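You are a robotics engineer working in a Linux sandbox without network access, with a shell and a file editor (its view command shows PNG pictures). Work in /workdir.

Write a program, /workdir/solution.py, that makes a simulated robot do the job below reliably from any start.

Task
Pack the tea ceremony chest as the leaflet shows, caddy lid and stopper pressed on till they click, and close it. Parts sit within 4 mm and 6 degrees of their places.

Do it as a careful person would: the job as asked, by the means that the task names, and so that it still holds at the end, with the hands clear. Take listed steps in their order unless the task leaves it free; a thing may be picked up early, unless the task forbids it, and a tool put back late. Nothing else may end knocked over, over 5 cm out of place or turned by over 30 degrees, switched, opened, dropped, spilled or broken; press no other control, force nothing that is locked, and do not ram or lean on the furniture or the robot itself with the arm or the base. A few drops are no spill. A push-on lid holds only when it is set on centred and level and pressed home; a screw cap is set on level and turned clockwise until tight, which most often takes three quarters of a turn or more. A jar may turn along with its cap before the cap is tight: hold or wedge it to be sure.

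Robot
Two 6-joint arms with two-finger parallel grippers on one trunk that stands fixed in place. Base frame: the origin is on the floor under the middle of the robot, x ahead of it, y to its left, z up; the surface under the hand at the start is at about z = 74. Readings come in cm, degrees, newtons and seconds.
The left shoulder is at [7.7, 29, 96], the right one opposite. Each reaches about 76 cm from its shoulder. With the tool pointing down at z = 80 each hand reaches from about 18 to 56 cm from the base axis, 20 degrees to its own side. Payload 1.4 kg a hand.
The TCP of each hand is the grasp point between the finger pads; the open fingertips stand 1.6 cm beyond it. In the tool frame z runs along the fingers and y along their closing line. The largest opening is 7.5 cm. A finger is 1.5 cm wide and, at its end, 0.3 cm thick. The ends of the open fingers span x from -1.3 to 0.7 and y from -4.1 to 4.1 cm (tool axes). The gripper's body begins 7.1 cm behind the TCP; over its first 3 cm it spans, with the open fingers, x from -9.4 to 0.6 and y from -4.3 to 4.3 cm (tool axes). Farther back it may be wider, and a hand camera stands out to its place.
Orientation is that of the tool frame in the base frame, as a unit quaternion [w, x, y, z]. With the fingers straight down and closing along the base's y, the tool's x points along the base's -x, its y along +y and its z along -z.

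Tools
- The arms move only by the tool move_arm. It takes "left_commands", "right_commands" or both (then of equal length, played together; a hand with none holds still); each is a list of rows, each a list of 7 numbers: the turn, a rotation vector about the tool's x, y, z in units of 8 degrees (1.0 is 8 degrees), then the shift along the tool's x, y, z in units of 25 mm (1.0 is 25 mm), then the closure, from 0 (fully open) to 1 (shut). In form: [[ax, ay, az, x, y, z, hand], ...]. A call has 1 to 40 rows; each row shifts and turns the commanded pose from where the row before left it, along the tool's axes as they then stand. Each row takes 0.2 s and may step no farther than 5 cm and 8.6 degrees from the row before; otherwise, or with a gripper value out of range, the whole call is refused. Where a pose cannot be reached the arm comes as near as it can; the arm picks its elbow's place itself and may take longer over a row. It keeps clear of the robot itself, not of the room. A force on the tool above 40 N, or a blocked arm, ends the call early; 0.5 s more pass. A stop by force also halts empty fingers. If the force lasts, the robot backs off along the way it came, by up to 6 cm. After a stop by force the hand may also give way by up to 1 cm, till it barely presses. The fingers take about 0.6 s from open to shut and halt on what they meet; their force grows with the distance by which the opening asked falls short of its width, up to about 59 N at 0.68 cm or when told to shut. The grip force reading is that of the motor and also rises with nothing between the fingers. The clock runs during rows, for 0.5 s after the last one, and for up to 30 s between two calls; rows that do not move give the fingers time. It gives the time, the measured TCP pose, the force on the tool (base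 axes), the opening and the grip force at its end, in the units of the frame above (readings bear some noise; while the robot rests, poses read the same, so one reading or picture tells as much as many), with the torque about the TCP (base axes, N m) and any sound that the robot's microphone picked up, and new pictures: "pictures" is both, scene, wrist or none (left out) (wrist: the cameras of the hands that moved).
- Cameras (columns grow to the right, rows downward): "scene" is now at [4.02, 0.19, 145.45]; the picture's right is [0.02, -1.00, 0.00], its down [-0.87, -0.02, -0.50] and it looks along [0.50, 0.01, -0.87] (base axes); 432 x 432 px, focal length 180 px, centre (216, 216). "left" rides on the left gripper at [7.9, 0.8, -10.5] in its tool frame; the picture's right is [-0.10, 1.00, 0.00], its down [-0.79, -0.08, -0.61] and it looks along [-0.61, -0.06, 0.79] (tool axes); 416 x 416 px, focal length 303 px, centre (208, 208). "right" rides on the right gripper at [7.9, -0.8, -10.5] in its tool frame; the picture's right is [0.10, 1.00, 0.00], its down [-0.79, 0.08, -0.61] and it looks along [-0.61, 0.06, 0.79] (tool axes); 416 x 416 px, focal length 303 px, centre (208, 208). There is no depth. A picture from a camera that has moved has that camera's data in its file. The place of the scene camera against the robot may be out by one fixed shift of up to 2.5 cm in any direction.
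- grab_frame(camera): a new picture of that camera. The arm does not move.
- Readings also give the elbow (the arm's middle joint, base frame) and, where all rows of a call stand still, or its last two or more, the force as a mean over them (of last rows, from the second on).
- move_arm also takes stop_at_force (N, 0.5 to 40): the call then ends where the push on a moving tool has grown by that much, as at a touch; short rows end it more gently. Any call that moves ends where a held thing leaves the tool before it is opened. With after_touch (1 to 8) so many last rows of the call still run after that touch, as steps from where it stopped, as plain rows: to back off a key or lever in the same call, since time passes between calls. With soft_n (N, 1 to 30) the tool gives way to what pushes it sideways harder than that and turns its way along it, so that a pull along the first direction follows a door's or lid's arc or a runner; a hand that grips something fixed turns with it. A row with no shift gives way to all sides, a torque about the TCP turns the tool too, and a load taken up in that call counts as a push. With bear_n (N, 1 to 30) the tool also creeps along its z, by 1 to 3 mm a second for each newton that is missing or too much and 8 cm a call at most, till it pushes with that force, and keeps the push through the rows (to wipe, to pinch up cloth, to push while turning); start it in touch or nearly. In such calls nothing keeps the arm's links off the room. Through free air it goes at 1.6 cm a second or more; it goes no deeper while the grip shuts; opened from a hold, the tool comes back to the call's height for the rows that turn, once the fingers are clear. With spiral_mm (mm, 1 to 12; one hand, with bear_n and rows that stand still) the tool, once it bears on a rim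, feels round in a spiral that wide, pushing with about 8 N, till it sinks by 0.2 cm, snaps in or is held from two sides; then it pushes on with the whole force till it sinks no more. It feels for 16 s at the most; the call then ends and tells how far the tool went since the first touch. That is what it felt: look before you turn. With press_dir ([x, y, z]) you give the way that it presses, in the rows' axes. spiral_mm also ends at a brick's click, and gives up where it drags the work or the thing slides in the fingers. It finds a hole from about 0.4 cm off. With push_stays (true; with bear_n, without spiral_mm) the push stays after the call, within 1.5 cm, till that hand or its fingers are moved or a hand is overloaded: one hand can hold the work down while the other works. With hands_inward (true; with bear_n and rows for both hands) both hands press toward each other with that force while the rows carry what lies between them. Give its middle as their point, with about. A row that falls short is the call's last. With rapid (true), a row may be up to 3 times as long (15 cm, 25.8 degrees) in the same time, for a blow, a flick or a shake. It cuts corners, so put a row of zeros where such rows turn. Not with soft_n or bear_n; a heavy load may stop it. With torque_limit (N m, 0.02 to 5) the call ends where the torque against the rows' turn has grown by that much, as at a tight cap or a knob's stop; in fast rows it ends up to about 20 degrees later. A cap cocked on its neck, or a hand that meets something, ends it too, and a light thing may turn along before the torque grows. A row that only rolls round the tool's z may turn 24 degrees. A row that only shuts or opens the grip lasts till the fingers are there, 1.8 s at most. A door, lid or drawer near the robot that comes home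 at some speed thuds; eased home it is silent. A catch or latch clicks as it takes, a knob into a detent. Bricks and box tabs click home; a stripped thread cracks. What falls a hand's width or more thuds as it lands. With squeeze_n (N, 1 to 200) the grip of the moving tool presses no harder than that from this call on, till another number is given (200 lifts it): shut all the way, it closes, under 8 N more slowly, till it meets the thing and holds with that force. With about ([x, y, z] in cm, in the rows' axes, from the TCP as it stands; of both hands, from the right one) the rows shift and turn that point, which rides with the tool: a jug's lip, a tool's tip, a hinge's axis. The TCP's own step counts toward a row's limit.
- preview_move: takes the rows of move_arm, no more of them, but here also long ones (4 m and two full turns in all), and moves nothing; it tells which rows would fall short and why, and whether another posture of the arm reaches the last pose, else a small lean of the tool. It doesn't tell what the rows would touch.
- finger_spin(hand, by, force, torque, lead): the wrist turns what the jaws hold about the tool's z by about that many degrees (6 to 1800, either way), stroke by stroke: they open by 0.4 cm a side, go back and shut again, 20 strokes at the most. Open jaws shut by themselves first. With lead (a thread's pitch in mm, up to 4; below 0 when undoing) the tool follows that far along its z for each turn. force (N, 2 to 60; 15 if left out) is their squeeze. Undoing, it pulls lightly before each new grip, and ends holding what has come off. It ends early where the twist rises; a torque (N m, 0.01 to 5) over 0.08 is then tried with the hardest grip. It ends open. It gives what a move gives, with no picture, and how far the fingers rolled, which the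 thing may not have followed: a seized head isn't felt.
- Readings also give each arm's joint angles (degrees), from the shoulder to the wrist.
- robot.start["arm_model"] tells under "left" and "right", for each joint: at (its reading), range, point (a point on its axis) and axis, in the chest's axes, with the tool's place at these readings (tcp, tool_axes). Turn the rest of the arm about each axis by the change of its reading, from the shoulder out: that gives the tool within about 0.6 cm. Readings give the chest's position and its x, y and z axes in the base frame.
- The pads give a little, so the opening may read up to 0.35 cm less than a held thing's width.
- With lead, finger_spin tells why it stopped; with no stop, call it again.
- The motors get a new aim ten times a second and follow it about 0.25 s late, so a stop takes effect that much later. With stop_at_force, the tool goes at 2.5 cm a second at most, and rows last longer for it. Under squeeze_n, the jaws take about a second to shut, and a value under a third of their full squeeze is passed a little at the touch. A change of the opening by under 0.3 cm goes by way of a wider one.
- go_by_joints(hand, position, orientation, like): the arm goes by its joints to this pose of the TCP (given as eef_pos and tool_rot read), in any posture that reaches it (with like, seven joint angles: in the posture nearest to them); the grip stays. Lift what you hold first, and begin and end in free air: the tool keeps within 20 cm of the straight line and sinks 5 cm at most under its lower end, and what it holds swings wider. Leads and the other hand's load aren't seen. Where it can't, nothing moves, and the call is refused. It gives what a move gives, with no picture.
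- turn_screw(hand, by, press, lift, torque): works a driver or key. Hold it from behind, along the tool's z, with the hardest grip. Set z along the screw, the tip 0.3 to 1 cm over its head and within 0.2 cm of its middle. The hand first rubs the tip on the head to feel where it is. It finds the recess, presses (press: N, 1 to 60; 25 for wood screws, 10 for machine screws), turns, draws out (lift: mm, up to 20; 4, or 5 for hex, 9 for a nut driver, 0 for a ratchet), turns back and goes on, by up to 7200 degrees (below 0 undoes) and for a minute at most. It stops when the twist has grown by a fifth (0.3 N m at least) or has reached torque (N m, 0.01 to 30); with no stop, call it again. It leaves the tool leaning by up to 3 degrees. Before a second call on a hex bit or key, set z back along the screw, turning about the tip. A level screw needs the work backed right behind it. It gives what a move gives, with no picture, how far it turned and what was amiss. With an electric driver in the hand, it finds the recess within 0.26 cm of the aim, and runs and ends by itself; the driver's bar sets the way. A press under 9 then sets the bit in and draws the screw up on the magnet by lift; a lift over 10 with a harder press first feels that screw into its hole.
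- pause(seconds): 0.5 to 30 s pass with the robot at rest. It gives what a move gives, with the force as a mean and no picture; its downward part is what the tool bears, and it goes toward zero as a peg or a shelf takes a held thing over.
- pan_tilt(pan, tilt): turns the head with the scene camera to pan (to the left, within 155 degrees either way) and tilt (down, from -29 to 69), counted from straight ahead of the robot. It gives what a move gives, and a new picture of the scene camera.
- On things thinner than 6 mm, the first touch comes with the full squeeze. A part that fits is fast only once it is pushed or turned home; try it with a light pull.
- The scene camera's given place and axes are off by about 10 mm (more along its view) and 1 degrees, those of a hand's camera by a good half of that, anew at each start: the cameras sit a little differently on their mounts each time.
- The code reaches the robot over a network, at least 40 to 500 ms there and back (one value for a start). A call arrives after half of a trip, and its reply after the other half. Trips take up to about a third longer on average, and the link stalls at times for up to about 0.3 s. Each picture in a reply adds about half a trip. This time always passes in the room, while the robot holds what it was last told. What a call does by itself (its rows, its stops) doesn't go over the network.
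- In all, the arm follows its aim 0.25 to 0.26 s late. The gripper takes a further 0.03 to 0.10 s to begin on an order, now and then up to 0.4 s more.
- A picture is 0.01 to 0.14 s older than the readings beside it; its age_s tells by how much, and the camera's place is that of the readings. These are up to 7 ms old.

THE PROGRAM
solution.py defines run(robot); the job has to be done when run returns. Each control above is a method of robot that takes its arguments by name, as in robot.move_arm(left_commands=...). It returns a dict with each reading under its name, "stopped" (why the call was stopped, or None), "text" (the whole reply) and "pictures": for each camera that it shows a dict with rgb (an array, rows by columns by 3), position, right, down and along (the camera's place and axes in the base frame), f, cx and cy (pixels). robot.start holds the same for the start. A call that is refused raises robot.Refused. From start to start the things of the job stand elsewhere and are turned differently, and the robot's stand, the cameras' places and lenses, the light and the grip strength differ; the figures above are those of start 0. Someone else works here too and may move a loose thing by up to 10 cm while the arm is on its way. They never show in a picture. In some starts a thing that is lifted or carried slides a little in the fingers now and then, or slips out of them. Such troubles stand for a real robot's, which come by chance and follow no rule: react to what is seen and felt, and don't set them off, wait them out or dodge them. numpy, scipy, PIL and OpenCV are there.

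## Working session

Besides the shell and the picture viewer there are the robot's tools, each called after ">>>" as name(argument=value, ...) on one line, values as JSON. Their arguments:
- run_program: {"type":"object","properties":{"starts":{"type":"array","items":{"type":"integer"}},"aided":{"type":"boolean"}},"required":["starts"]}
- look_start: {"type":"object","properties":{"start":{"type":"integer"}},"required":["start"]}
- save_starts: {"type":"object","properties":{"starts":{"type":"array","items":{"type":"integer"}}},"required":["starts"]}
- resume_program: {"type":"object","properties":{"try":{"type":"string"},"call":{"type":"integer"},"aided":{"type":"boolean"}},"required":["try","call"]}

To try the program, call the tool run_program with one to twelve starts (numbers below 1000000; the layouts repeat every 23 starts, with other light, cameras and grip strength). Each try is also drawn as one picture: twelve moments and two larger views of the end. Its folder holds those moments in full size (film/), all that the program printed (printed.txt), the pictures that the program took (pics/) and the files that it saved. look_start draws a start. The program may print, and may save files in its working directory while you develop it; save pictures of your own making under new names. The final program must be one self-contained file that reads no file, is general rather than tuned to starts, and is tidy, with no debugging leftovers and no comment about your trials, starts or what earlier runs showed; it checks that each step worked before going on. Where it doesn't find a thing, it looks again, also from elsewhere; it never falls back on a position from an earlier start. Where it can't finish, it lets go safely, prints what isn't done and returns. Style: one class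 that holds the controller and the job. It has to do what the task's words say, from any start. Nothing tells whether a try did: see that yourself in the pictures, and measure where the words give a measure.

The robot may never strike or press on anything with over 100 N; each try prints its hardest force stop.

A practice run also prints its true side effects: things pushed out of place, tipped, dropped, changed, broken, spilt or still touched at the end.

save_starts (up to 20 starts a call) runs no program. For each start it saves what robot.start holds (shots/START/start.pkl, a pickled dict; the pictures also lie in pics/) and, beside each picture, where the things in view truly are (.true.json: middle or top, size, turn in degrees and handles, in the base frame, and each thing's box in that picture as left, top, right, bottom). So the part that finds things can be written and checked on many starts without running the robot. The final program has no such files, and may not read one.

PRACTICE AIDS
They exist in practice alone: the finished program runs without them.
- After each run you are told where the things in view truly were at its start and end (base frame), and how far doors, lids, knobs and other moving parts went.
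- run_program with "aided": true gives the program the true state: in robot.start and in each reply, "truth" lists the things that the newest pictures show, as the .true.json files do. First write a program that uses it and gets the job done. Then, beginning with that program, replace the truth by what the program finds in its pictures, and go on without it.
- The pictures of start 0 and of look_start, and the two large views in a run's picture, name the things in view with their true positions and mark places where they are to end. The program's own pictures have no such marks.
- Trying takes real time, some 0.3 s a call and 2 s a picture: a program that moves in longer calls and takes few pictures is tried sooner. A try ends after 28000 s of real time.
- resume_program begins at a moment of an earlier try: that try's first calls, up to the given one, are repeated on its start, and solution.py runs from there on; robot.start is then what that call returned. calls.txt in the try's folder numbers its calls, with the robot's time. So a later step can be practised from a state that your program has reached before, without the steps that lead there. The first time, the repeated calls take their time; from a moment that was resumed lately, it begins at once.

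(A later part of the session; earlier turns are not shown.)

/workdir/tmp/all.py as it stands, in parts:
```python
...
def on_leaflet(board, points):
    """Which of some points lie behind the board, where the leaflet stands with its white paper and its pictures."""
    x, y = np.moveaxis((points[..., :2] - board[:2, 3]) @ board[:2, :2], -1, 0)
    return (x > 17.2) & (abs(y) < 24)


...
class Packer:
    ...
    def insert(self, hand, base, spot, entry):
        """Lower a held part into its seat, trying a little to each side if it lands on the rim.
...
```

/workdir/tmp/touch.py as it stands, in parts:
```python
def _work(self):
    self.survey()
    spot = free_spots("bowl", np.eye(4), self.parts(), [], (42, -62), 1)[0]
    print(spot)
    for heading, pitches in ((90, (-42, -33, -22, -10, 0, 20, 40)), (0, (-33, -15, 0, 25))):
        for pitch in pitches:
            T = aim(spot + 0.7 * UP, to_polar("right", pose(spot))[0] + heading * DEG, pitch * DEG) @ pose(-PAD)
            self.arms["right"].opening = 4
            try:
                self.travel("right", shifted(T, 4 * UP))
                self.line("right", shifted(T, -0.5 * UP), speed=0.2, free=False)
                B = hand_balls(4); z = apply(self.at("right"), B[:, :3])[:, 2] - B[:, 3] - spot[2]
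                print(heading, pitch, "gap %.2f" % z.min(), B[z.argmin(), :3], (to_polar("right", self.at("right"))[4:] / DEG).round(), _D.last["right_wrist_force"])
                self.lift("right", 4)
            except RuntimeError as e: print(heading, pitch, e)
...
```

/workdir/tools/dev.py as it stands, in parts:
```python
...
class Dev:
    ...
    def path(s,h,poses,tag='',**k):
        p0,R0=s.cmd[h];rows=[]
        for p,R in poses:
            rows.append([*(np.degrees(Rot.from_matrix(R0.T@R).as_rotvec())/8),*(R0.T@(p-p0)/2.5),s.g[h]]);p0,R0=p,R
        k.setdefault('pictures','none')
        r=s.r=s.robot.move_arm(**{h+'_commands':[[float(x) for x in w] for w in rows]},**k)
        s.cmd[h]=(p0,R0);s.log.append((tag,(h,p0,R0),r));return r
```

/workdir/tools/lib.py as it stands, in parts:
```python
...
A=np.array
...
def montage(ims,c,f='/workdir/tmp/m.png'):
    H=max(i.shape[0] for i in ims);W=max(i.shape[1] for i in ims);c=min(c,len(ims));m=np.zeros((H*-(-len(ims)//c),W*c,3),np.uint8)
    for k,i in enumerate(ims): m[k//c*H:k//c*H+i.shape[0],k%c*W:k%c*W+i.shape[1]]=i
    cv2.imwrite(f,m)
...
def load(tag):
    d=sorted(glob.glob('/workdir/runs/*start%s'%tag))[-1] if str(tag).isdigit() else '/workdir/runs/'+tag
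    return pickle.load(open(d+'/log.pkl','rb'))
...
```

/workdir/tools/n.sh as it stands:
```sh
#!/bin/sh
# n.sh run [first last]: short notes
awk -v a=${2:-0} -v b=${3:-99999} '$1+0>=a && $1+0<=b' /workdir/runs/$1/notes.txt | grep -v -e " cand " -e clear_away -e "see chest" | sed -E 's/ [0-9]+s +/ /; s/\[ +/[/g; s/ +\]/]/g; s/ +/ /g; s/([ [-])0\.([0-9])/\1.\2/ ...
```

```bash
cd /workdir/tools; ./n.sh 030_start44 119 250 | cut -c1-330; grep " cand " ../runs/030_start44/notes.txt | awk '$1>119' | cut -c1-200; sed -n '176,186p;236,250p' ../runs/030_start44/calls.txt | cut -c1-150
```

```text
119 see tube True l70/80 r73/147 bel [-.09 .03 -.12] t1.7 TRUE [-.09 .06 -.02] t0
119 SITS tube True bel [-.09 .03 -.12] t1.7 TRUE [-.09 .06 -.02] t0
119 == bowl pack
119 pick bowl right h4.7 p40 last at [68.08 -31.59 74.] t0 TRUE [69.3, -30.7, 76.8] 0
122 see bowl False r9/209 r12/202 
122 ERR pick the bowl is not where it was
176 NOWATCH left
176 searched bowl 52 [74.12 -25.83 74.] TRUE [75.1, -24.9, 76.8]
176 pick bowl right h4.7 p45 last at [74.12 -25.83 74.] t0 TRUE [75.1, -24.9, 76.8] 0
179 see bowl True r65/237 r64/235 r64/234 
180 picked bowl False w 2.79
180 rake bowl
183 see bowl True r25/102 r71/111 r69/114 
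234 NOWATCH left
237 NOWATCH left
237 ERR search the bowl is nowhere to be seen
238 rake bowl
241 see bowl True r57/155 r69/160 r68/159 
241 ERR rake the right hand cannot reach [81. -25. 80.]
242 ODD {'stopped': 'stopped in row 5 (right hand): the force on the tool passed its limit at 40 N (the readings are from after the stop); the commanded pose is now the measured one', 'stops so far': '1, the hardest at 40 N', 'stopped in row 5 (right hand)': 'the force on the tool passed its limit at 40 N (
242 ERR recover an arm was stopped on its way
243 ODD {'stopped': 'stopped in row 6 (right hand): the force on the tool passed its limit at 40 N (the readings are from after the stop); the commanded pose is now the measured one', 'stops so far': '2, the hardest at 40 N', 'stopped in row 6 (right hand)': 'the force on the tool passed its limit at 40 N (
243 ERR recover an arm was stopped on its way
244 ODD {'stopped': 'stopped in row 4 (right hand): the force on the tool passed its limit at 40 N (the readings are from after the stop); the commanded pose is now the measured one', 'stops so far': '3, the hardest at 40 N', 'stopped in row 4 (right hand)': 'the force on the tool passed its limit at 40 N (
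244 ERR recover an arm was stopped on its way
245 ODD {'stopped': 'stopped in row 4 (right hand): the force on the tool passed its limit at 40 N (the readings are from after the stop); the commanded pose is now the measured one', 'stops so far': '4, the hardest at 40 N', 'stopped in row 4 (right hand)': 'the force on the tool passed its limit at 40 N (
245 ERR recover an arm was stopped on its way
245 ERR persist the bowl could not be brought to its place
246 ODD {'stopped': 'stopped in row 5 (right hand): the force on the tool passed its limit at 40 N (the readings are from after the stop); the commanded pose is now the measured one', 'stops so far': '5, the hardest at 40 N', 'stopped in row 5 (right hand)': 'the force on the tool passed its limit at 40 N (
246 ERR recover an arm was stopped on its way
246 park left
247 ODD {'stops so far': '5, the hardest at 40 N'}
247 park right
249 ODD {'stops so far': '5, the hardest at 40 N'}
133 313s    cand bowl 0.51 [ 73.9 -25.9  74. ] t1
142 336s    cand bowl 0.40 [ 73.9 -25.9  74.1] t0 0.20 [ 75.8 -25.3  73.3] t4
158 406s    cand bowl 0.49 [ 74.1 -26.3  73.7] t2 0.21 [ 80.4 -30.5  74.1] t1
167 435s    cand bowl 0.24 [ 75.7 -25.7  73.4] t2
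176 460s    cand bowl 0.46 [ 74.1 -25.8  74.1] t0
194 503s    cand bowl 0.52 [ 74.1 -25.9  74. ] t0
203 526s    cand bowl 0.41 [ 73.9 -25.9  74. ] t1 0.28 [ 75.2 -25.4  73.5] t1
219 593s    cand bowl 0.47 [ 73.8 -25.8  73.9] t1 0.25 [ 79.4 -35.3  73.8] t3
228 622s    cand bowl 0.27 [ 75.2 -25.3  73.3] t3 0.26 [ 73.9 -26.5  73.9] t1
237 645s    cand bowl
176 459.9 s grab_frame
177 466.8 s move_arm
178 467.9 s go_by_joints
179 468.3 s grab_frame
180 470.3 s move_arm
181 476.4 s move_arm
182 477.4 s go_by_joints
183 477.8 s grab_frame
184 485.0 s move_arm
185 487.3 s move_arm
186 492.3 s move_arm
236 645.4 s go_by_joints
237 645.8 s grab_frame
238 653.3 s move_arm
239 659.4 s move_arm
240 660.5 s go_by_joints
241 660.9 s grab_frame
242 662.9 s move_arm
243 664.9 s move_arm
244 666.6 s move_arm
245 668.5 s move_arm
246 670.4 s move_arm
247 673.0 s move_arm
248 674.1 s go_by_joints
249 680.4 s move_arm
```

View /workdir/runs/030_start44/film.png

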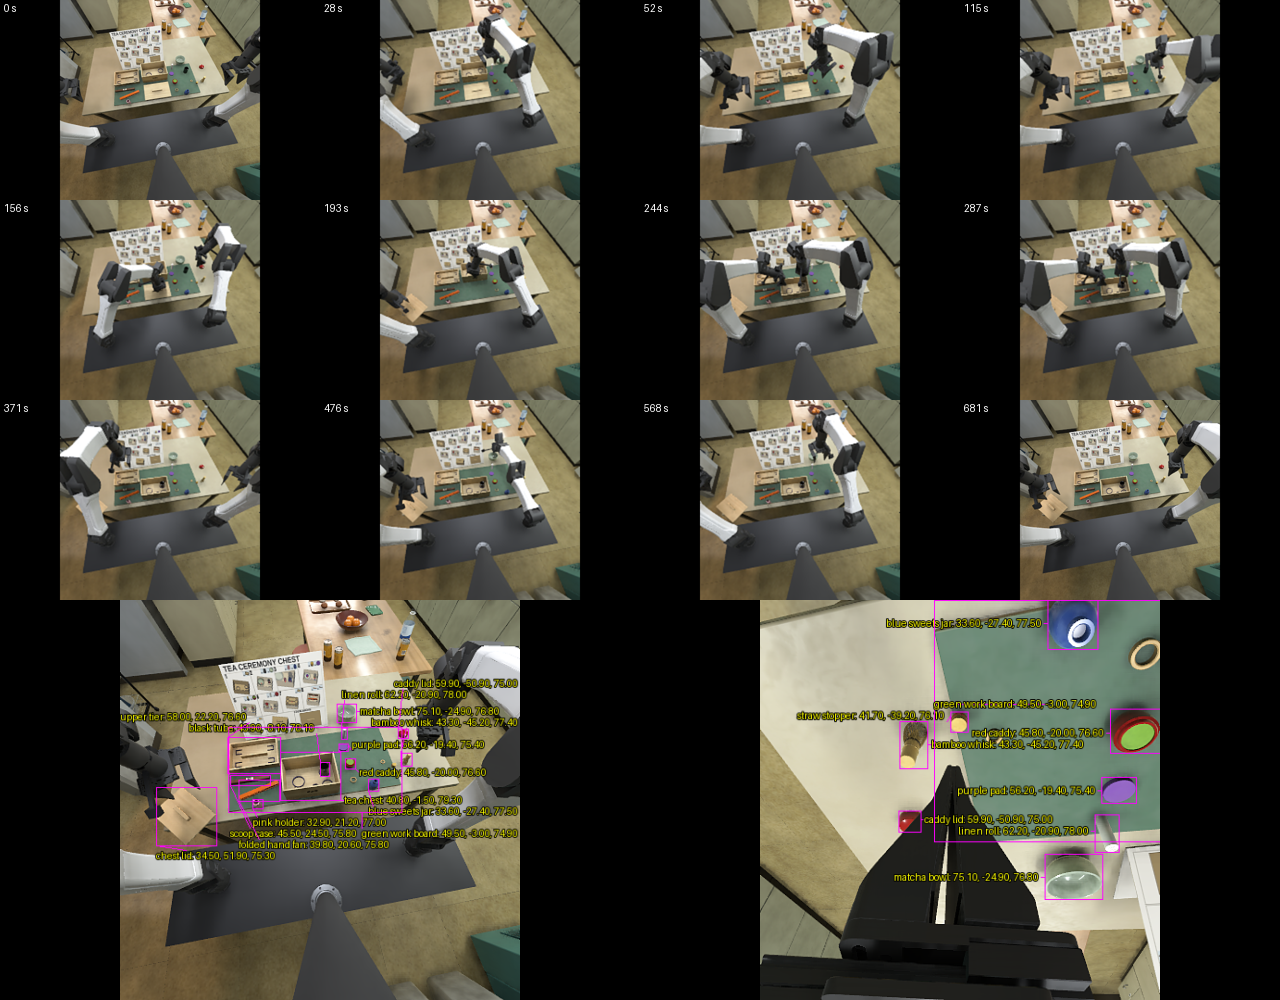

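```bash
cd /workdir/tools; cat > /tmp/a.py <<'E'
import sys; sys.path.insert(0,'/workdir/tools')
from lib import *
l=load('030_start44')
for i in [177,179,180,181,183,184,185,239,241,242,243,244,246]:
    n,k,r=l[i];print(i,n,A(r['right_joint angles']),A(r['right_eef_pos']),A(r['right_wrist_force']))
ims=[]
for i in range(123,143):
    n,k,r=l[i]
    for h,p in (r.get('pictures') or {}).items():
        im=p['rgb'][...,::-1].copy();cv2.putText(im,'%d %s'%(i,h),(5,20),0,.7,(0,0,255),2);ims.append(im)
montage(ims,3)
E
rm -f ../tmp/m.png; python /tmp/a.py; sed -n 1,140p ../src/a_geom.py
```

```text
177 move_arm [ 1.4 66.7  0.  43.2 19.1 96.3  6.2] [ 73.23 -29.74  85.25] [-8.2  0.2 -1.5]
"""Pack the tea ceremony chest as its leaflet shows.

Lengths are in cm and angles in radians; a pose is a 4 x 4 matrix.  A part's own frame has its
origin in the middle of its underside, z up, and y along its long side.
"""
from contextlib import suppress
from copy import deepcopy
from functools import lru_cache
from types import SimpleNamespace as Record

import cv2
import numpy as np
from scipy.spatial.distance import cdist

DEG = np.pi / 180
UP = np.array([0.0, 0.0, 1.0])
TABLE = 74.0


# ---------------------------------------------------------------------------------- poses

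def pose(at=(0, 0, 0), turn=(0, 0, 0)):
    """The pose with this origin and this rotation vector."""
    T = np.eye(4)
    T[:3, :3] = cv2.Rodrigues(np.array(turn, float))[0]
    T[:3, 3] = at
    return T


def yawed(angle, at=(0, 0, 0)):
    return pose(at, (0, 0, angle))


def nudge(twist):
    """The pose that belongs to six numbers: a shift and a rotation vector."""
    return pose(twist[:3], twist[3:])


def twist_of(T):
    return np.r_[T[:3, 3], cv2.Rodrigues(T[:3, :3].copy())[0].ravel()]


def inverse(T):
    return np.linalg.inv(T)


def shifted(T, by):
    return pose(by) @ T


def placed(T, at):
    return shifted(T, at - T[:3, 3])


def apply(T, points):
    """Points carried by a pose, or by each pose of a stack."""
    return points @ np.swapaxes(T[..., :3, :3], -1, -2) + (T[..., None, :3, 3] if T.ndim > 2 else T[:3, 3])


def adjoint(T):
    """The matrix that takes a small twist from the frame T to the frame that T is given in."""
    R = T[:3, :3]
    return np.block([[R, np.cross(T[:3, 3], R.T).T], [np.zeros((3, 3)), R]])


def norm(v):
    return np.linalg.norm(v, axis=-1)


def unit(v):
    return v / np.maximum(norm(v), 1e-9)[..., None]


def wrap(angle):
    return (angle + np.pi) % (2 * np.pi) - np.pi


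@lru_cache(None)
def directions(count):
    """Unit vectors spread evenly over the sphere."""
    z, angle = np.linspace(1, -1, count), np.arange(count) * 2.399963
    return np.c_[np.sqrt(1 - z * z) * np.cos(angle), np.sqrt(1 - z * z) * np.sin(angle), z]


def yaw_of(T):
    return np.arctan2(-T[..., 0, 1], T[..., 1, 1])


def tilt_of(T):
    return np.arccos(np.clip(T[..., 2, 2], -1, 1))


def swung(T, old, new):
    """T turned about its own origin by the least turn that takes the direction old to new."""
    axis = np.cross(old, new)
    return placed(pose(turn=unit(axis) * np.arctan2(norm(axis), np.dot(old, new))) @ T, T[:3, 3])


# ----------------------------------------------------------------------------------- arms

SIDE = {"left": 1, "right": -1}
OTHER = {"left": "right", "right": "left"}
JOINT_LOW = np.array([-148, -88, 25, -88, 2, -118]) * DEG
JOINT_HIGH = np.array([173, 118, 175, 88, 178, 118]) * DEG
WRIST = np.array([-4.4, 0.0, -16.63])
LINK_MASS = np.array([0.0, 1.4, 1.0, 0.45, 0.4, 0.75])

# Cuts through a finger in tool axes: z, back x, front x, inner y and outer y (from the pad).
FINGER = np.array([
    [1.58, 0.05, 0.54, 0.00, 0.12],
    [1.35, -0.42, 0.71, 0.00, 0.24],
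    [0.20, -1.54, 0.71, 0.00, 0.45],
    [-1.0, -2.52, 0.72, 0.04, 0.65],
    [-1.7, -3.19, 0.73, 0.09, 0.84],
    [-2.3, -3.70, 0.73, 0.12, 1.11],
    [-3.5, -4.71, 0.74, 0.18, 1.60],
    [-4.8, -6.02, 0.75, 0.26, 2.13],
    [-5.7, -7.30, 0.75, 0.30, 2.50],
    [-7.1, -9.40, 0.75, 0.35, 2.60]])

RAIL = np.array([[x, y, z] for x in (-9.4, 0.75) for y in (-4.6, 4.6) for z in (-7.0, -10.0)])

# Balls (x, y, z, radius) that cover the rest of a hand: its rail, its motor and its camera.
HAND_BALLS = np.array(
    [[x, y, -8.4, 1.6] for x in (-8.0, -5.6, -3.2, -0.8) for y in (-3, -1, 1, 3)]
    + [[-9.1, y, z, 0.5] for y in np.linspace(-4, 4, 7) for z in (-7.4, -9.8)]
    + [[x, y, -7.4, 0.5] for x in np.linspace(-7.8, 0.3, 7) for y in (-4, 4)]
    + [[-4.4, 0, z, 3.4] for z in (-11.5, -14.0, -16.6)]
    + [[x, 0, -10.5, 1.0] for x in (1.5, 3.0, 4.5, 6.0)] + [[7.9, 0, -10.5, 1.7]])


def shoulder(hand):
    return np.array([6.0, 30.0 * SIDE[hand], 96.0])


def aim(at, heading, pitch, roll=0.0):
    """A tool pose: fingers down, leaned by pitch towards the heading, the camera trailing."""
    return yawed(heading, at) @ pose(turn=(roll, 0, 0)) @ pose(turn=(0, np.pi - pitch, 0))

Traceback (most recent call last):
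  File "/tmp/a.py", line 5, in <module>
    n,k,r=l[i];print(i,n,A(r['right_joint angles']),A(r['right_eef_pos']),A(r['right_wrist_force']))
                           ~^^^^^^^^^^^^^^^^^^^^^^
KeyError: 'right_joint angles'
```

View /workdir/tmp/m.png

```text
The path /workdir/tmp/m.png does not exist. Please provide a valid path.
```

```bash
cd /workdir; cat src/d_plans.py src/h_plan.py
```

```text
# ---------------------------------------------------------------------------------- grips

# The middle of the rounded end of a finger, and its very tip, in tool axes.
PAD = np.array([0.05, 0.0, 0.85])
TIP = np.array([0.25, 0.0, 1.58])

# Where the pads may take each part: distance from its middle, height, width there, and a price.
# A box that is taken by its wall is only slid along.
SPOTS = {
    "chest": [(7.25, 7.0, 0.5, 0)],
    "tier": [(0, 1.7, 0.6, 0), (7.2, 2.1, 0.6, 0)],
    "lid": [(0, 2.33, 1.5, 0)],
    "fan": [(0, 1.12, 1.8, 0), (0, 1.5, 1.8, 2)],
    "case": [(0, 1.12, 1.8, 0), (0, 1.5, 1.8, 2)],
    "bowl": [(4.55, 4.7, 0.45, 0)],
    "pad": [(0, 1.05, 4.2, 0)],
    "caddy": [(0, 2.3, 4.6, 0), (0, 1.8, 4.5, 0.6)],
    "cap": [(0, 1.07, 4.6, 0)],
    "stopper": [(0, 1.75, 1.78, 0), (0, 1.05, 1.78, 0.6)],
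    "jar": [(0, 4.75, 2.0, 0.2), (0, 2.0, 3.76, 0), (0, 1.1, 3.76, 0.3)],
    "tube": [(0, 4.4, 3.96, 0.4), (0, 3.7, 3.96, 0), (0, 2.5, 3.96, 0), (0, 1.1, 3.96, 0.4)],
    "holder": [(0, 3.3, 2.6, 0.2), (0, 2.4, 2.6, 0), (0, 1.1, 2.6, 0.4)],
    "whisk": [(0, 5.75, 1.8, 0), (0, 4.4, 1.8, 0), (0, 1.1, 3.0, 1.0)],
    "linen": [(0, 4.8, 1.72, 0), (0, 3.0, 1.72, 0)],
}

# How much wider than a part the fingers must be able to open.
SLACK = 0.7

# The room that a hand should have to spare, and the least that will do where there is no other way.
ROOMY, TIGHT = 0.05, -0.25


@lru_cache(None)
def symmetries(name):
    """The turns that leave a part as it was."""
    count = 36 if PARTS[name].round else 2 if name in ("tier", "lid") else 1
    turns = [yawed(2 * np.pi * k / count) for k in range(count)]
    return np.array(turns + [turned_over(name, T, (np.pi, 0, 0)) for T in turns if name in REVERSIBLE])


@lru_cache(None)
def grips(name, sliding):
    """All ways to hold a part, to carry it or to slide it: tool poses in the part's frame, with their widths and prices."""
    shape, ways = PARTS[name], []
    pitches = list(range(-60, 150 if shape.round else 50, 5))
    if shape.round and name not in ("bowl", *REVERSIBLE):
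        pitches += [*range(-180, -60, 10), *range(150, 180, 10)]
    for out, height, width, price in (spot for spot in SPOTS[name] if (spot[0] > 7) == sliding):
        balls, spot = hand_balls(width + SLACK), (0, out, height) if shape.round else (-out, 0, height)
        for roll in (0, 90, -90) if name in MARKS else (0,):
            for heading in (0, 180) if name == "bowl" else (0,) if shape.round else (-90, 90):
                for pitch in pitches:
                    short = yawed(heading * DEG)[:3, 0] * 0.35 * np.sin(pitch * DEG) ** 3
                    tool = (turned_over(name, np.eye(4), (0, roll * DEG, 0))
                            @ aim(spot - short, heading * DEG, pitch * DEG) @ pose(-PAD))
                    if (distance(name, np.eye(4), apply(tool, balls[:, :3])) > balls[:, 3] + 0.05).all():
                        ways.append((tool, width, price + np.interp(pitch, (-20, 0, 15, 25, 85), (2, 0.8, 0, 0, 1))))
    tools, widths, prices = map(np.array, zip(*ways))
    return Record(tools=tools, widths=widths, prices=prices)


def body_gaps(tools, balls):
    """How far balls that ride on the tool are from the robot's stand and from the posts under its shoulders."""
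    x, y, z = np.moveaxis(apply(tools, balls[:, :3]), -1, 0)
    post = np.sqrt((x - 6) ** 2 + (abs(y) - 30) ** 2 + (z - 96.5).clip(0) ** 2) - 8.5
    return np.minimum(np.max([x - 18, abs(y) - 45, z - 86.5], 0), post) - balls[:, 3]


def gaps(tools, balls, parts):
    """How far balls that ride on the tool are from the table, from some parts and from the robot's body."""
    return np.minimum(clearance(apply(tools, balls[:, :3]), parts) - balls[:, 3], body_gaps(tools, balls) - 0.6)


def kept_off(hand, q):
    """Joint angles like q, but with the hand moved out till it is clear of the robot's body."""
    tools = np.array([pose((far, 0, far / 3)) for far in np.arange(0, 18, 0.5)]) @ forward(hand, q)[0]
    steps = (body_gaps(tools, OPEN_HAND).min(1) > 0.6).argmax()
    return q + (joints_for(hand, tools[steps]) - joints_for(hand, tools[0]) if steps else 0)


def way_out(tool):
    """The steepest way up along which the fingers pass what lies between them."""
    return unit(UP - tool[2, 1] * tool[:3, 1])


def rise_for(name, T, parts):
    """How far a part must go straight up from a pose to be clear of all that is close round it."""
    points = apply(T, PARTS[name].points)
    tops = [apply(where, PARTS[other].points)[:, 2].max() for other, where in parts.items()
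            if distance(other, where, points).min() < 2.5]
    return max([4.5] + [top + 1.5 - points[:, 2].min() for top in tops])


def depth_under(name, T, parts):
    """How far a part can go straight down from a pose till it meets something."""
    depths = np.arange(0, 50, 0.25)
    points = apply(T, PARTS[name].points) - depths[:, None, None] * UP
    return depths[(clearance(points, parts).min(1) < 0.05).argmax()]


def free_map(parts, reserved):
    """For each cell of the map, its signed distance from all parts and from some kept areas."""
    free = np.ones(MAP_SHAPE, np.uint8)
    areas = [apply(T, body.edges[:, :3]) for name, T in parts.items() for body in PARTS[name].solids[name == "board":]]
    for area in areas + reserved:
        cv2.fillConvexPoly(free, cv2.convexHull(map_pixels(area).round().astype(np.int32)), 0)
    return MAP_CELL * (cv2.distanceTransform(free, cv2.DIST_L2, 5) - cv2.distanceTransform(1 - free, cv2.DIST_L2, 5))


def map_pixels(points):
    return ((points[..., :2] - MAP_CORNER) / MAP_CELL)[..., ::-1]


def free_spots(name, turn, parts, reserved, near, count):
    """Points, well apart, on bare level ground where a part that is turned like this has room."""
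    board, shape = parts["board"], PARTS[name]
    spots = apply(board, np.mgrid[-15:14:2, -55:56:1, 0:1].reshape(3, -1).T)
    outline = np.vstack([size * (shape.points[::2] - shape.middle) for size in (0.3, 0.65, 1)]) @ turn[:3, :3].T
    points = spots[:, None] + outline
    off_board = (abs(apply(inverse(board), points)[..., :2]) - PARTS["board"].high[:2]).max(-1)
    apart = sample(free_map(parts, reserved), map_pixels(points)).min(1)
    room = np.minimum(apart, 1 + np.maximum(off_board.min(1), -off_board.max(1)))
    spots[:, 2] = ground(board, spots)
    worth, chosen = np.minimum(room, 4.5) + 0.2 * np.minimum(apart, 12) - 0.06 * norm(spots[:, :2] - near), []
    for spot in spots[[k for k in np.argsort(-worth) if room[k] > 1.5]]:
        if len(chosen) < count and all(norm(spot - other) > 8 for other in chosen):
            chosen.append(spot)
    return chosen


def stages(name, T, parts, reserved):
    """Ways to set a part down for a new grip, the plain ones first: where it is let go and where it comes to rest."""
    shape, yaws = PARTS[name], [yawed(yaw_of(parts["board"]) + 45 * DEG * k) for k in range(8)]
    turns = [(turn, turn) for turn in yaws[:1 if shape.round else 4 if name in RIMS else 8]]
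    if tilt_of(T) > 60 * DEG:
        lying = T if tilt_of(T) < 120 * DEG else pose(turn=(0, np.pi / 2, 0))
        turns += [(turn @ lying, turn @ lying) for turn in yaws] if shape.round else [
            (turn @ pose(turn=(0, (rest + lean) * DEG, 0)), turn @ pose(turn=(0, rest * DEG, 0)))
            for turn in yaws[::2] for rest, lean in ((0, 32), (0, -32), (90, 32))]
        turns += [(turn @ pose(turn=(0, 8 * DEG, 0)), turn) for turn in yaws[::2] if name == "stopper"]

    def standing(turn, spot):
        middle = about_middle(name, spot, turn)
        return shifted(middle, UP * (spot[2] - apply(middle, shape.points)[:, 2].min() + 0.05))

    own = np.copysign(28, T[1, 3])
    return [(standing(let_go, spot + 0.8 * UP * tilt_of(inverse(rest) @ let_go)), standing(rest, spot))
            for let_go, rest in turns for side, count in ((own, 4), (-own, 1))
            for spot in free_spots(name, rest, parts, reserved, (40, side), count + 4 * (shape.round and rest[2, 2] > 0.9))]


def misfit(name, T, goal):
    """How far a part's middle is from where another pose has it, and by what angle it is off."""
    middle = PARTS[name].middle
    if PARTS[name].round:
        angle = tilt_of(inverse(goal) @ T)
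        angle = min(angle, np.pi - angle) if name in REVERSIBLE else angle
    else:
        angle = min(norm(twist_of(inverse(goal @ turn) @ T)[3:]) for turn in symmetries(name))
    return norm(apply(T, middle) - apply(goal, middle)), angle


def raised(hand, q, height):
    """Joint angles like q, but lifted at the shoulder till the tool is about that high."""
    for _ in range(25):
        if forward(hand, q)[0][2, 3] < height:
            q = np.clip(q + np.array([0, -2, 0, 2, 0, 0]) * DEG, JOINT_LOW + 2 * DEG, JOINT_HIGH - 2 * DEG)
    return q


def rounded(hand, corners):
    """A joint path through some corners, which it cuts a little."""
    path = np.vstack([np.linspace(a, b, 12) for a, b in zip(corners, corners[1:])])
    for _ in range(8):
        path[1:-1] = (path[:-2] + path[1:-1] + path[2:]) / 3
    path[1:-1] = [kept_off(hand, q) for q in path[1:-1]]
    return path


# The leaflet's steps: what each part goes into, where, and how far it slides in at the end.
PLACES = {
    "tube": ("chest", (3.3, -6.6, 0.62), 0.6),
    "bowl": ("chest", (0, 5.2, 0.62), 0.6),
    "holder": ("chest", (-4.0, -1.8, 0.62), 0.6),
    "jar": ("chest", (-3.3, -7.0, 0.62), 0.6),
    "stopper": ("jar", (0, 0, 4.32), 0.68),
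    "pad": ("bowl", (0, 0, 1.6), 0),
    "whisk": ("tube", (0, 0, 0.4), 4.6),
    "caddy": ("bowl", (0, 0, 2.48), 0),
    "linen": ("holder", (0, 0, 0.4), 3.6),
    "cap": ("caddy", (0, 0, 2.7), 0.5),
    "tier": ("chest", (0, 0, 8.0), 0.6),
    "fan": ("tier", (-3.6, 0, 0.62), 0.5),
    "case": ("tier", (3.6, 0, 0.62), 0.5),
    "lid": ("tier", (0, 0, 2.6), 0.6),
}
CLICKING = ("stopper", "cap")

# Offsets at which a part is tried on its seat.
DITHER = np.array([[0, 0, 0]] * 2 + [size * yawed(2.4 * k)[:3, 0] for k, size in enumerate(np.linspace(0.1, 0.2, 8))])

# Where the hands reach the open boxes well: within some distance of a point.
WORK_SPOTS = {"chest": ((39.0, -2.0), 0.0), "tier": ((6.0, 30.0), 45.0)}


    # -------------------------------------------------------------------------- planning

    def prices(self, hand, tools, opening, rise, parts, margin=ROOMY):
        """How awkward each of a stack of tool poses is: infinite if it, or the way up from it, cannot be had."""
        to_base = inverse(self.at(hand + " base"))
        q = np.array([joints_for(hand, to_base @ shifted(tools, height * UP)) for height in (0, rise)])
        room = joint_room(q - self.arms[hand].errors[0]).min(0)
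        able = (room > 4 * DEG) & (tools[..., 2, 2] < -0.3)
        result = np.full(room.shape, np.inf)
        if able.any():
            tools, q, balls = tools[able], q[0][able], hand_balls(min(opening, WIDE))
            near = {name: T for name, T in parts.items() if distance(name, T, tools[:, :3, 3]).min() < 20}
            spare = gaps(tools, balls, near) - 0.05 * (-balls[:, 2]).clip(0)
            spare = np.array([spare[:, balls[:, 2] > 0.5].min(1), spare[:, balls[:, 2] < 0.5].min(1),
                              clearance(wrist_motors(hand, tools, q), near).min(1) - 4.8])
            result[able] = (np.where(spare.min(0) > margin, 2.5 * ((1 - spare).clip(0) ** 2).sum(0), np.inf)
                            + 1.5 * (1 - room[able] / (25 * DEG)).clip(0) ** 2 + 2 * abs(tools[:, 2, 1])
                            + 0.15 * abs(q - self.state.q[hand]).max(-1) + 0.2 * abs(q[:, 5])
                            + sum(3 * np.exp(-(((tools - bad) / (0.5, 0.5, 0.5, 4)) ** 2).sum((1, 2))) for bad in self.mishaps))
        return result

    def options(self, name, T, ways, margin):
        """The price of holding a part at a pose: by hand, by grip, and by the part's symmetries."""
        parts = self.parts(name)
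        tools, rise = T @ symmetries(name) @ ways.tools[:, None], rise_for(name, T, parts)
        result = np.empty((2, *tools.shape[:2]))
        for k, hand in enumerate(SIDE):
            for width in set(ways.widths):
                chosen = ways.widths == width
                result[k, chosen] = self.prices(hand, tools[chosen], width + SLACK, rise, parts, margin)
        return result + ways.prices[:, None] / 2

    def plan(self, name, goals, sliding=False, margin=ROOMY):
        """The first move on the cheapest way to bring a part to one of some poses, or None.

        Gives the hand, the tool's pose in the part's frame, the width there, and where to set the part down.
        """
        ways, targets, stops = grips(name, sliding), list(zip(goals, goals)), None
        sunk = np.clip(-clearance(apply(self.at(name), PARTS[name].points), self.parts(name)).min() + 0.07, 0, 0.4)
        here = self.options(name, shifted(self.at(name), sunk * UP), ways, margin)
        onward = [self.options(name, goal, ways, margin).min(-1) for goal in goals]
        for _ in range(0 if sliding else 2):
            if (here.min(-1) + onward).min() < max(9, here.min() + np.min(onward) + 3):
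                break
            stops = stops or [(stage, *[self.options(name, T, ways, margin).min(-1) for T in stage[:2 - np.allclose(*stage)]])
                              for stage in stages(name, self.at(name), self.parts(name), self.reserved)]
            least = np.min(onward, 0)
            onward += [stop[1] + (stop[-1] + least).min() + 2 for stop in stops]
            targets += [stop[0] for stop in stops]
        total = here.min(-1) + onward
        target, side, way = np.unravel_index(total.argmin(), total.shape)
        if np.isfinite(total.min()):
            return Record(hand=list(SIDE)[side], tool=symmetries(name)[here[side, way].argmin()] @ ways.tools[way],
                          width=ways.widths[way], number=target, target=targets[target][0], rest=targets[target][1],
                          last=target < len(goals), sliding=sliding)
        return self.plan(name, goals, sliding, TIGHT) if margin > TIGHT else None

    def watch(self, hand, points, name, distances=(19, 23, 28, 34), eyes=(), others=()):
        """Bring a hand's camera to where it best sees some points of a part, from another side than some eyes.

        The other arm may be about to pass through some joint angles; the first of them is the one to watch.
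        """
        middle, parts = points.mean(0), self.parts(name)
        bearing, mount = to_polar(hand, pose(middle))[0], self.nodes[hand + " camera"].local
        tools = np.array([aim(middle, bearing + heading * DEG, pitch * DEG) @ pose(-apply(mount, far * np.array([aside, -0.28, 1])))
                          for heading in range(-100, 101, 20) for pitch in range(-30, 51, 10)
                          for far in distances for aside in (-0.3, 0, 0.3)])
        prices = 0.3 * self.prices(hand, tools, WIDE, 0, {})
        able = np.isfinite(prices) & (tools[:, 0, 3] > 23) & (tools[:, 2, 3] > (TABLE + 11 if others else self.safe_height() + 3.5))
        tools, places = tools[able], apply(tools[able], mount[:3, 3][None])
        sight, reach = unit(points - places), norm(points - places)
        other = self.body(OTHER[hand], *others[:1], fingers=True)
        offsets = other[:, :3] - places
        along = sight @ np.swapaxes(offsets, 1, 2)
        depth = along.clip(0, reach[..., None])
        blocked = (norm(offsets)[:, None] ** 2 + depth * (depth - 2 * along) < other[:, 3].clip(0.6) ** 2).any(-1)
        x, y, z = np.moveaxis(apply(inverse(tools @ mount), points), -1, 0)
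        blocked |= (abs(x) > np.where(y < -0.1 * z, 0.64, 0.25) * z) | (abs(y + 0.16 * z) > 0.48 * z)
        alike = np.max([unit(middle - places[:, 0]) @ unit(middle - eye) for eye in (middle, *eyes)], 0).clip(0.5)
        prices = prices[able] + 3 * blocked.mean(1) + 0.04 * reach.mean(1) + 0.2 * reach.std(1) * bool(others) + 1.5 * alike
        best, least = None, np.inf
        for k in np.argsort(prices):
            if prices[k] > least - 0.1:
                break
            price = prices[k] + 3 * (hidden(points, places[k, 0], parts) & ~blocked[k]).mean()
            q = self.motor_joints(hand, tools[k])
            if (price < least and gaps(tools[k], OPEN_HAND, self.parts()).min() > 2.5
                    and self.arm_gap(hand, [q], others) > ARM_GAP + 0.5
                    and (not self.held(OTHER[hand]) or self.arm_gap(hand, self.route(hand, q)[2:]) > ARM_GAP - 0.5)):
                best, least = tools[k], price
        if best is not None:
            self.arms[hand].opening = WIDE
            self.travel(hand, best)
        return best is not None
```

```bash
cd /workdir/tools; sed -i "s/n,k,r=l\[i\];print(i,n,A(r\['right_joint angles'\]),A(r\['right_eef_pos'\]),A(r\['right_wrist_force'\]))/n,k,r=l[i];print(i,n,r.get('right_joint angles'),r.get('right_eef_pos'),r.get('right_wrist_force'))/" /tmp/a.py; python /tmp/a.py;  sed -n 140,215p ../src/a_geom.py
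```

```text
177 move_arm [1.4, 66.7, 0.0, 43.2, 19.1, 96.3, 6.2] [73.23, -29.74, 85.25] [-8.2, 0.2, -1.5]
179 grab_frame None None None
180 move_arm [1.3, 65.2, 0.0, 35.8, 25.7, 96.5, 6.2] [73.79, -29.92, 90.5] [-6.1, 0.0, -1.3]
181 move_arm [3.9, 74.3, 0.0, 38.2, 3.6, 103.5, 88.4] [80.17, -24.56, 88.36] [1.7, -0.1, 1.2]
183 grab_frame None None None
184 move_arm [4.3, 61.9, 0.0, 75.5, -20.3, 103.6, 88.6] [73.92, -24.56, 83.14] [8.8, 0.1, -2.8]
185 move_arm [4.1, 54.6, 0.0, 74.5, -12.2, 103.5, 88.6] [73.99, -24.68, 89.26] [0.1, -0.5, -2.0]
239 move_arm [3.7, 76.7, 0.0, 36.2, 5.5, 103.3, 88.2] [80.01, -24.78, 86.25] [-12.4, -1.3, 0.5]
241 grab_frame None None None
242 move_arm [3.6, 74.1, 0.0, 37.5, 13.9, 103.6, 88.3] [78.17, -25.05, 85.37] [-10.6, -0.9, 0.2]
243 move_arm [3.7, 70.3, 0.0, 36.3, 20.4, 103.7, 88.3] [77.47, -25.06, 88.75] [10.1, 1.2, -1.0]
244 move_arm [3.5, 68.6, 0.0, 35.2, 25.1, 103.6, 88.3] [76.71, -25.28, 90.05] [4.0, 0.3, -0.4]
246 move_arm [3.5, 67.6, 0.0, 35.0, 33.3, 104.1, 88.4] [74.53, -25.56, 88.84] [8.1, 1.1, 0.2]

def forward(hand, q):
    """Tool pose, points on the joint axes, and each joint's twist in the base frame."""
    s = SIDE[hand]
    points = shoulder(hand) + [[0, 0, 0], [2, 0, 0], [2, 0, 26.4], [-4, 0, 50.9], [-4, 0, 58.3], [-4, 0, 58.3]]
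    axes = np.array([[0, 0, -s], [0, 1, 0], [0, 1, 0], [0, 1, 0], [-s, 0, 0], [0, 1, 0]], float)
    tool = pose(points[5], (s * np.pi / 2, 0, 0)) @ pose(-WRIST)
    T = np.eye(4)
    for j in range(6):
        step = pose(points[j], axes[j] * q[j])
        step[:3, 3] -= step[:3, :3] @ points[j]
        points[j], axes[j] = apply(T, points[j]), T[:3, :3] @ axes[j]
        T = T @ step
    return T @ tool, points, np.hstack([np.cross(points, axes), axes]).T


def joints_for(hand, T):
    """Joint angles for a tool pose or a stack of them; NaN where the arm is too short."""
    s = SIDE[hand]
    R = T[..., :3, :3]
    wrist = T[..., :3, 3] + R @ WRIST - shoulder(hand)
    bearing = np.arctan2(wrist[..., 1], wrist[..., 0])
    cos, sin = np.cos(bearing)[..., None], np.sin(bearing)[..., None]
    out, across = cos * R[..., 0, :] + sin * R[..., 1, :], cos * R[..., 1, :] - sin * R[..., 0, :]
    slope = np.arctan2(out[..., 2], R[..., 2, 2])
    level = np.cos(slope)[..., None] * out - np.sin(slope)[..., None] * R[..., 2, :]
    u, v = norm(wrist[..., :2]) - 2 - 7.4 * np.sin(slope), wrist[..., 2] - 7.4 * np.cos(slope)
    upper, fore = 26.4, np.hypot(6, 24.5)
    with np.errstate(invalid="ignore"):
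        bend = np.arccos((u * u + v * v - upper ** 2 - fore ** 2) / (2 * upper * fore))
    lift = np.arctan2(u, v) - np.arctan2(fore * np.sin(bend), upper + fore * np.cos(bend))
    elbow = bend + np.arctan2(6, 24.5)
    return np.stack([-s * bearing, lift, elbow, wrap(slope - lift - elbow),
                     np.arccos(np.clip(-s * across[..., 2], -1, 1)),
                     np.arctan2(s * level[..., 1], level[..., 0])], -1)


def joint_room(q):
    """How far the joints are from their nearest limit; a nearly straight elbow has little left to give."""
    return np.nan_to_num(np.minimum((q - JOINT_LOW) * [1, 1, 0.5, 1, 1, 1], JOINT_HIGH - q).min(-1), nan=-1.0)


def strains(hand, q, play):
    """What sets each link off its motor's reading: a constant, gear play, and its load's size and side."""
    tool, points, twists = forward(hand, q)
    middles = np.vstack([points[0], (points[1:5] + points[2:]) / 2, apply(tool, np.array([-3.5, 0, -10]))])
    rise = twists[2] + np.outer(middles[:, 1], twists[3]) - np.outer(middles[:, 0], twists[4])
    load = 0.0981 * LINK_MASS @ np.tril(rise)
    side = np.tanh(load / 0.1)
    return np.array([np.ones(6), play * (1 - abs(side)), load, side])


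def finger_cuts(opening, side):
    """The corners of one finger, cut by cut."""
    z, back, front, inner, outer = FINGER.T
    corners = [(back, inner), (back, outer), (front, outer), (front, inner)][::side]
    return np.stack([np.c_[x, side * (opening / 2 + y), z] for x, y in corners], 1)


def hand_balls(opening):
    """Balls that cover a whole hand.  Those along the fingers have no radius; the pads end squarer than they look."""
    z = np.array([1.58, 1.0, 0.4, -0.3, -1.0, -1.7, -2.4, -3.1, -3.8, -4.5, -5.2, -6.1, -7.1])
    back, front, inner, outer = (np.interp(-z, -FINGER[:, 0], column) for column in FINGER.T[1:])
    back[0], front[0], back[-3:] = -0.68, 0.64, -9.4
    return np.vstack([np.c_[back + t * (front - back), side * (opening / 2 + y), z, 0 * z]
                      for side in (1, -1) for t in (0, 0.5, 1) for y in (inner, outer)] + [HAND_BALLS])


def wrist_motors(hand, tools, q):
    """The middles of the two motors behind the hand, for a stack of tool poses and their joint angles."""
    bearing, slope = -SIDE[hand] * q[:, :1], q[:, 1:4].sum(1, keepdims=True)
    out = np.c_[np.cos(bearing), np.sin(bearing), 0 * bearing]
    return apply(tools, WRIST[None]) - np.stack([6.9 * (np.cos(slope) * out - np.sin(slope) * UP),
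                                                 7.4 * (np.sin(slope) * out + np.cos(slope) * UP)], 1)
```

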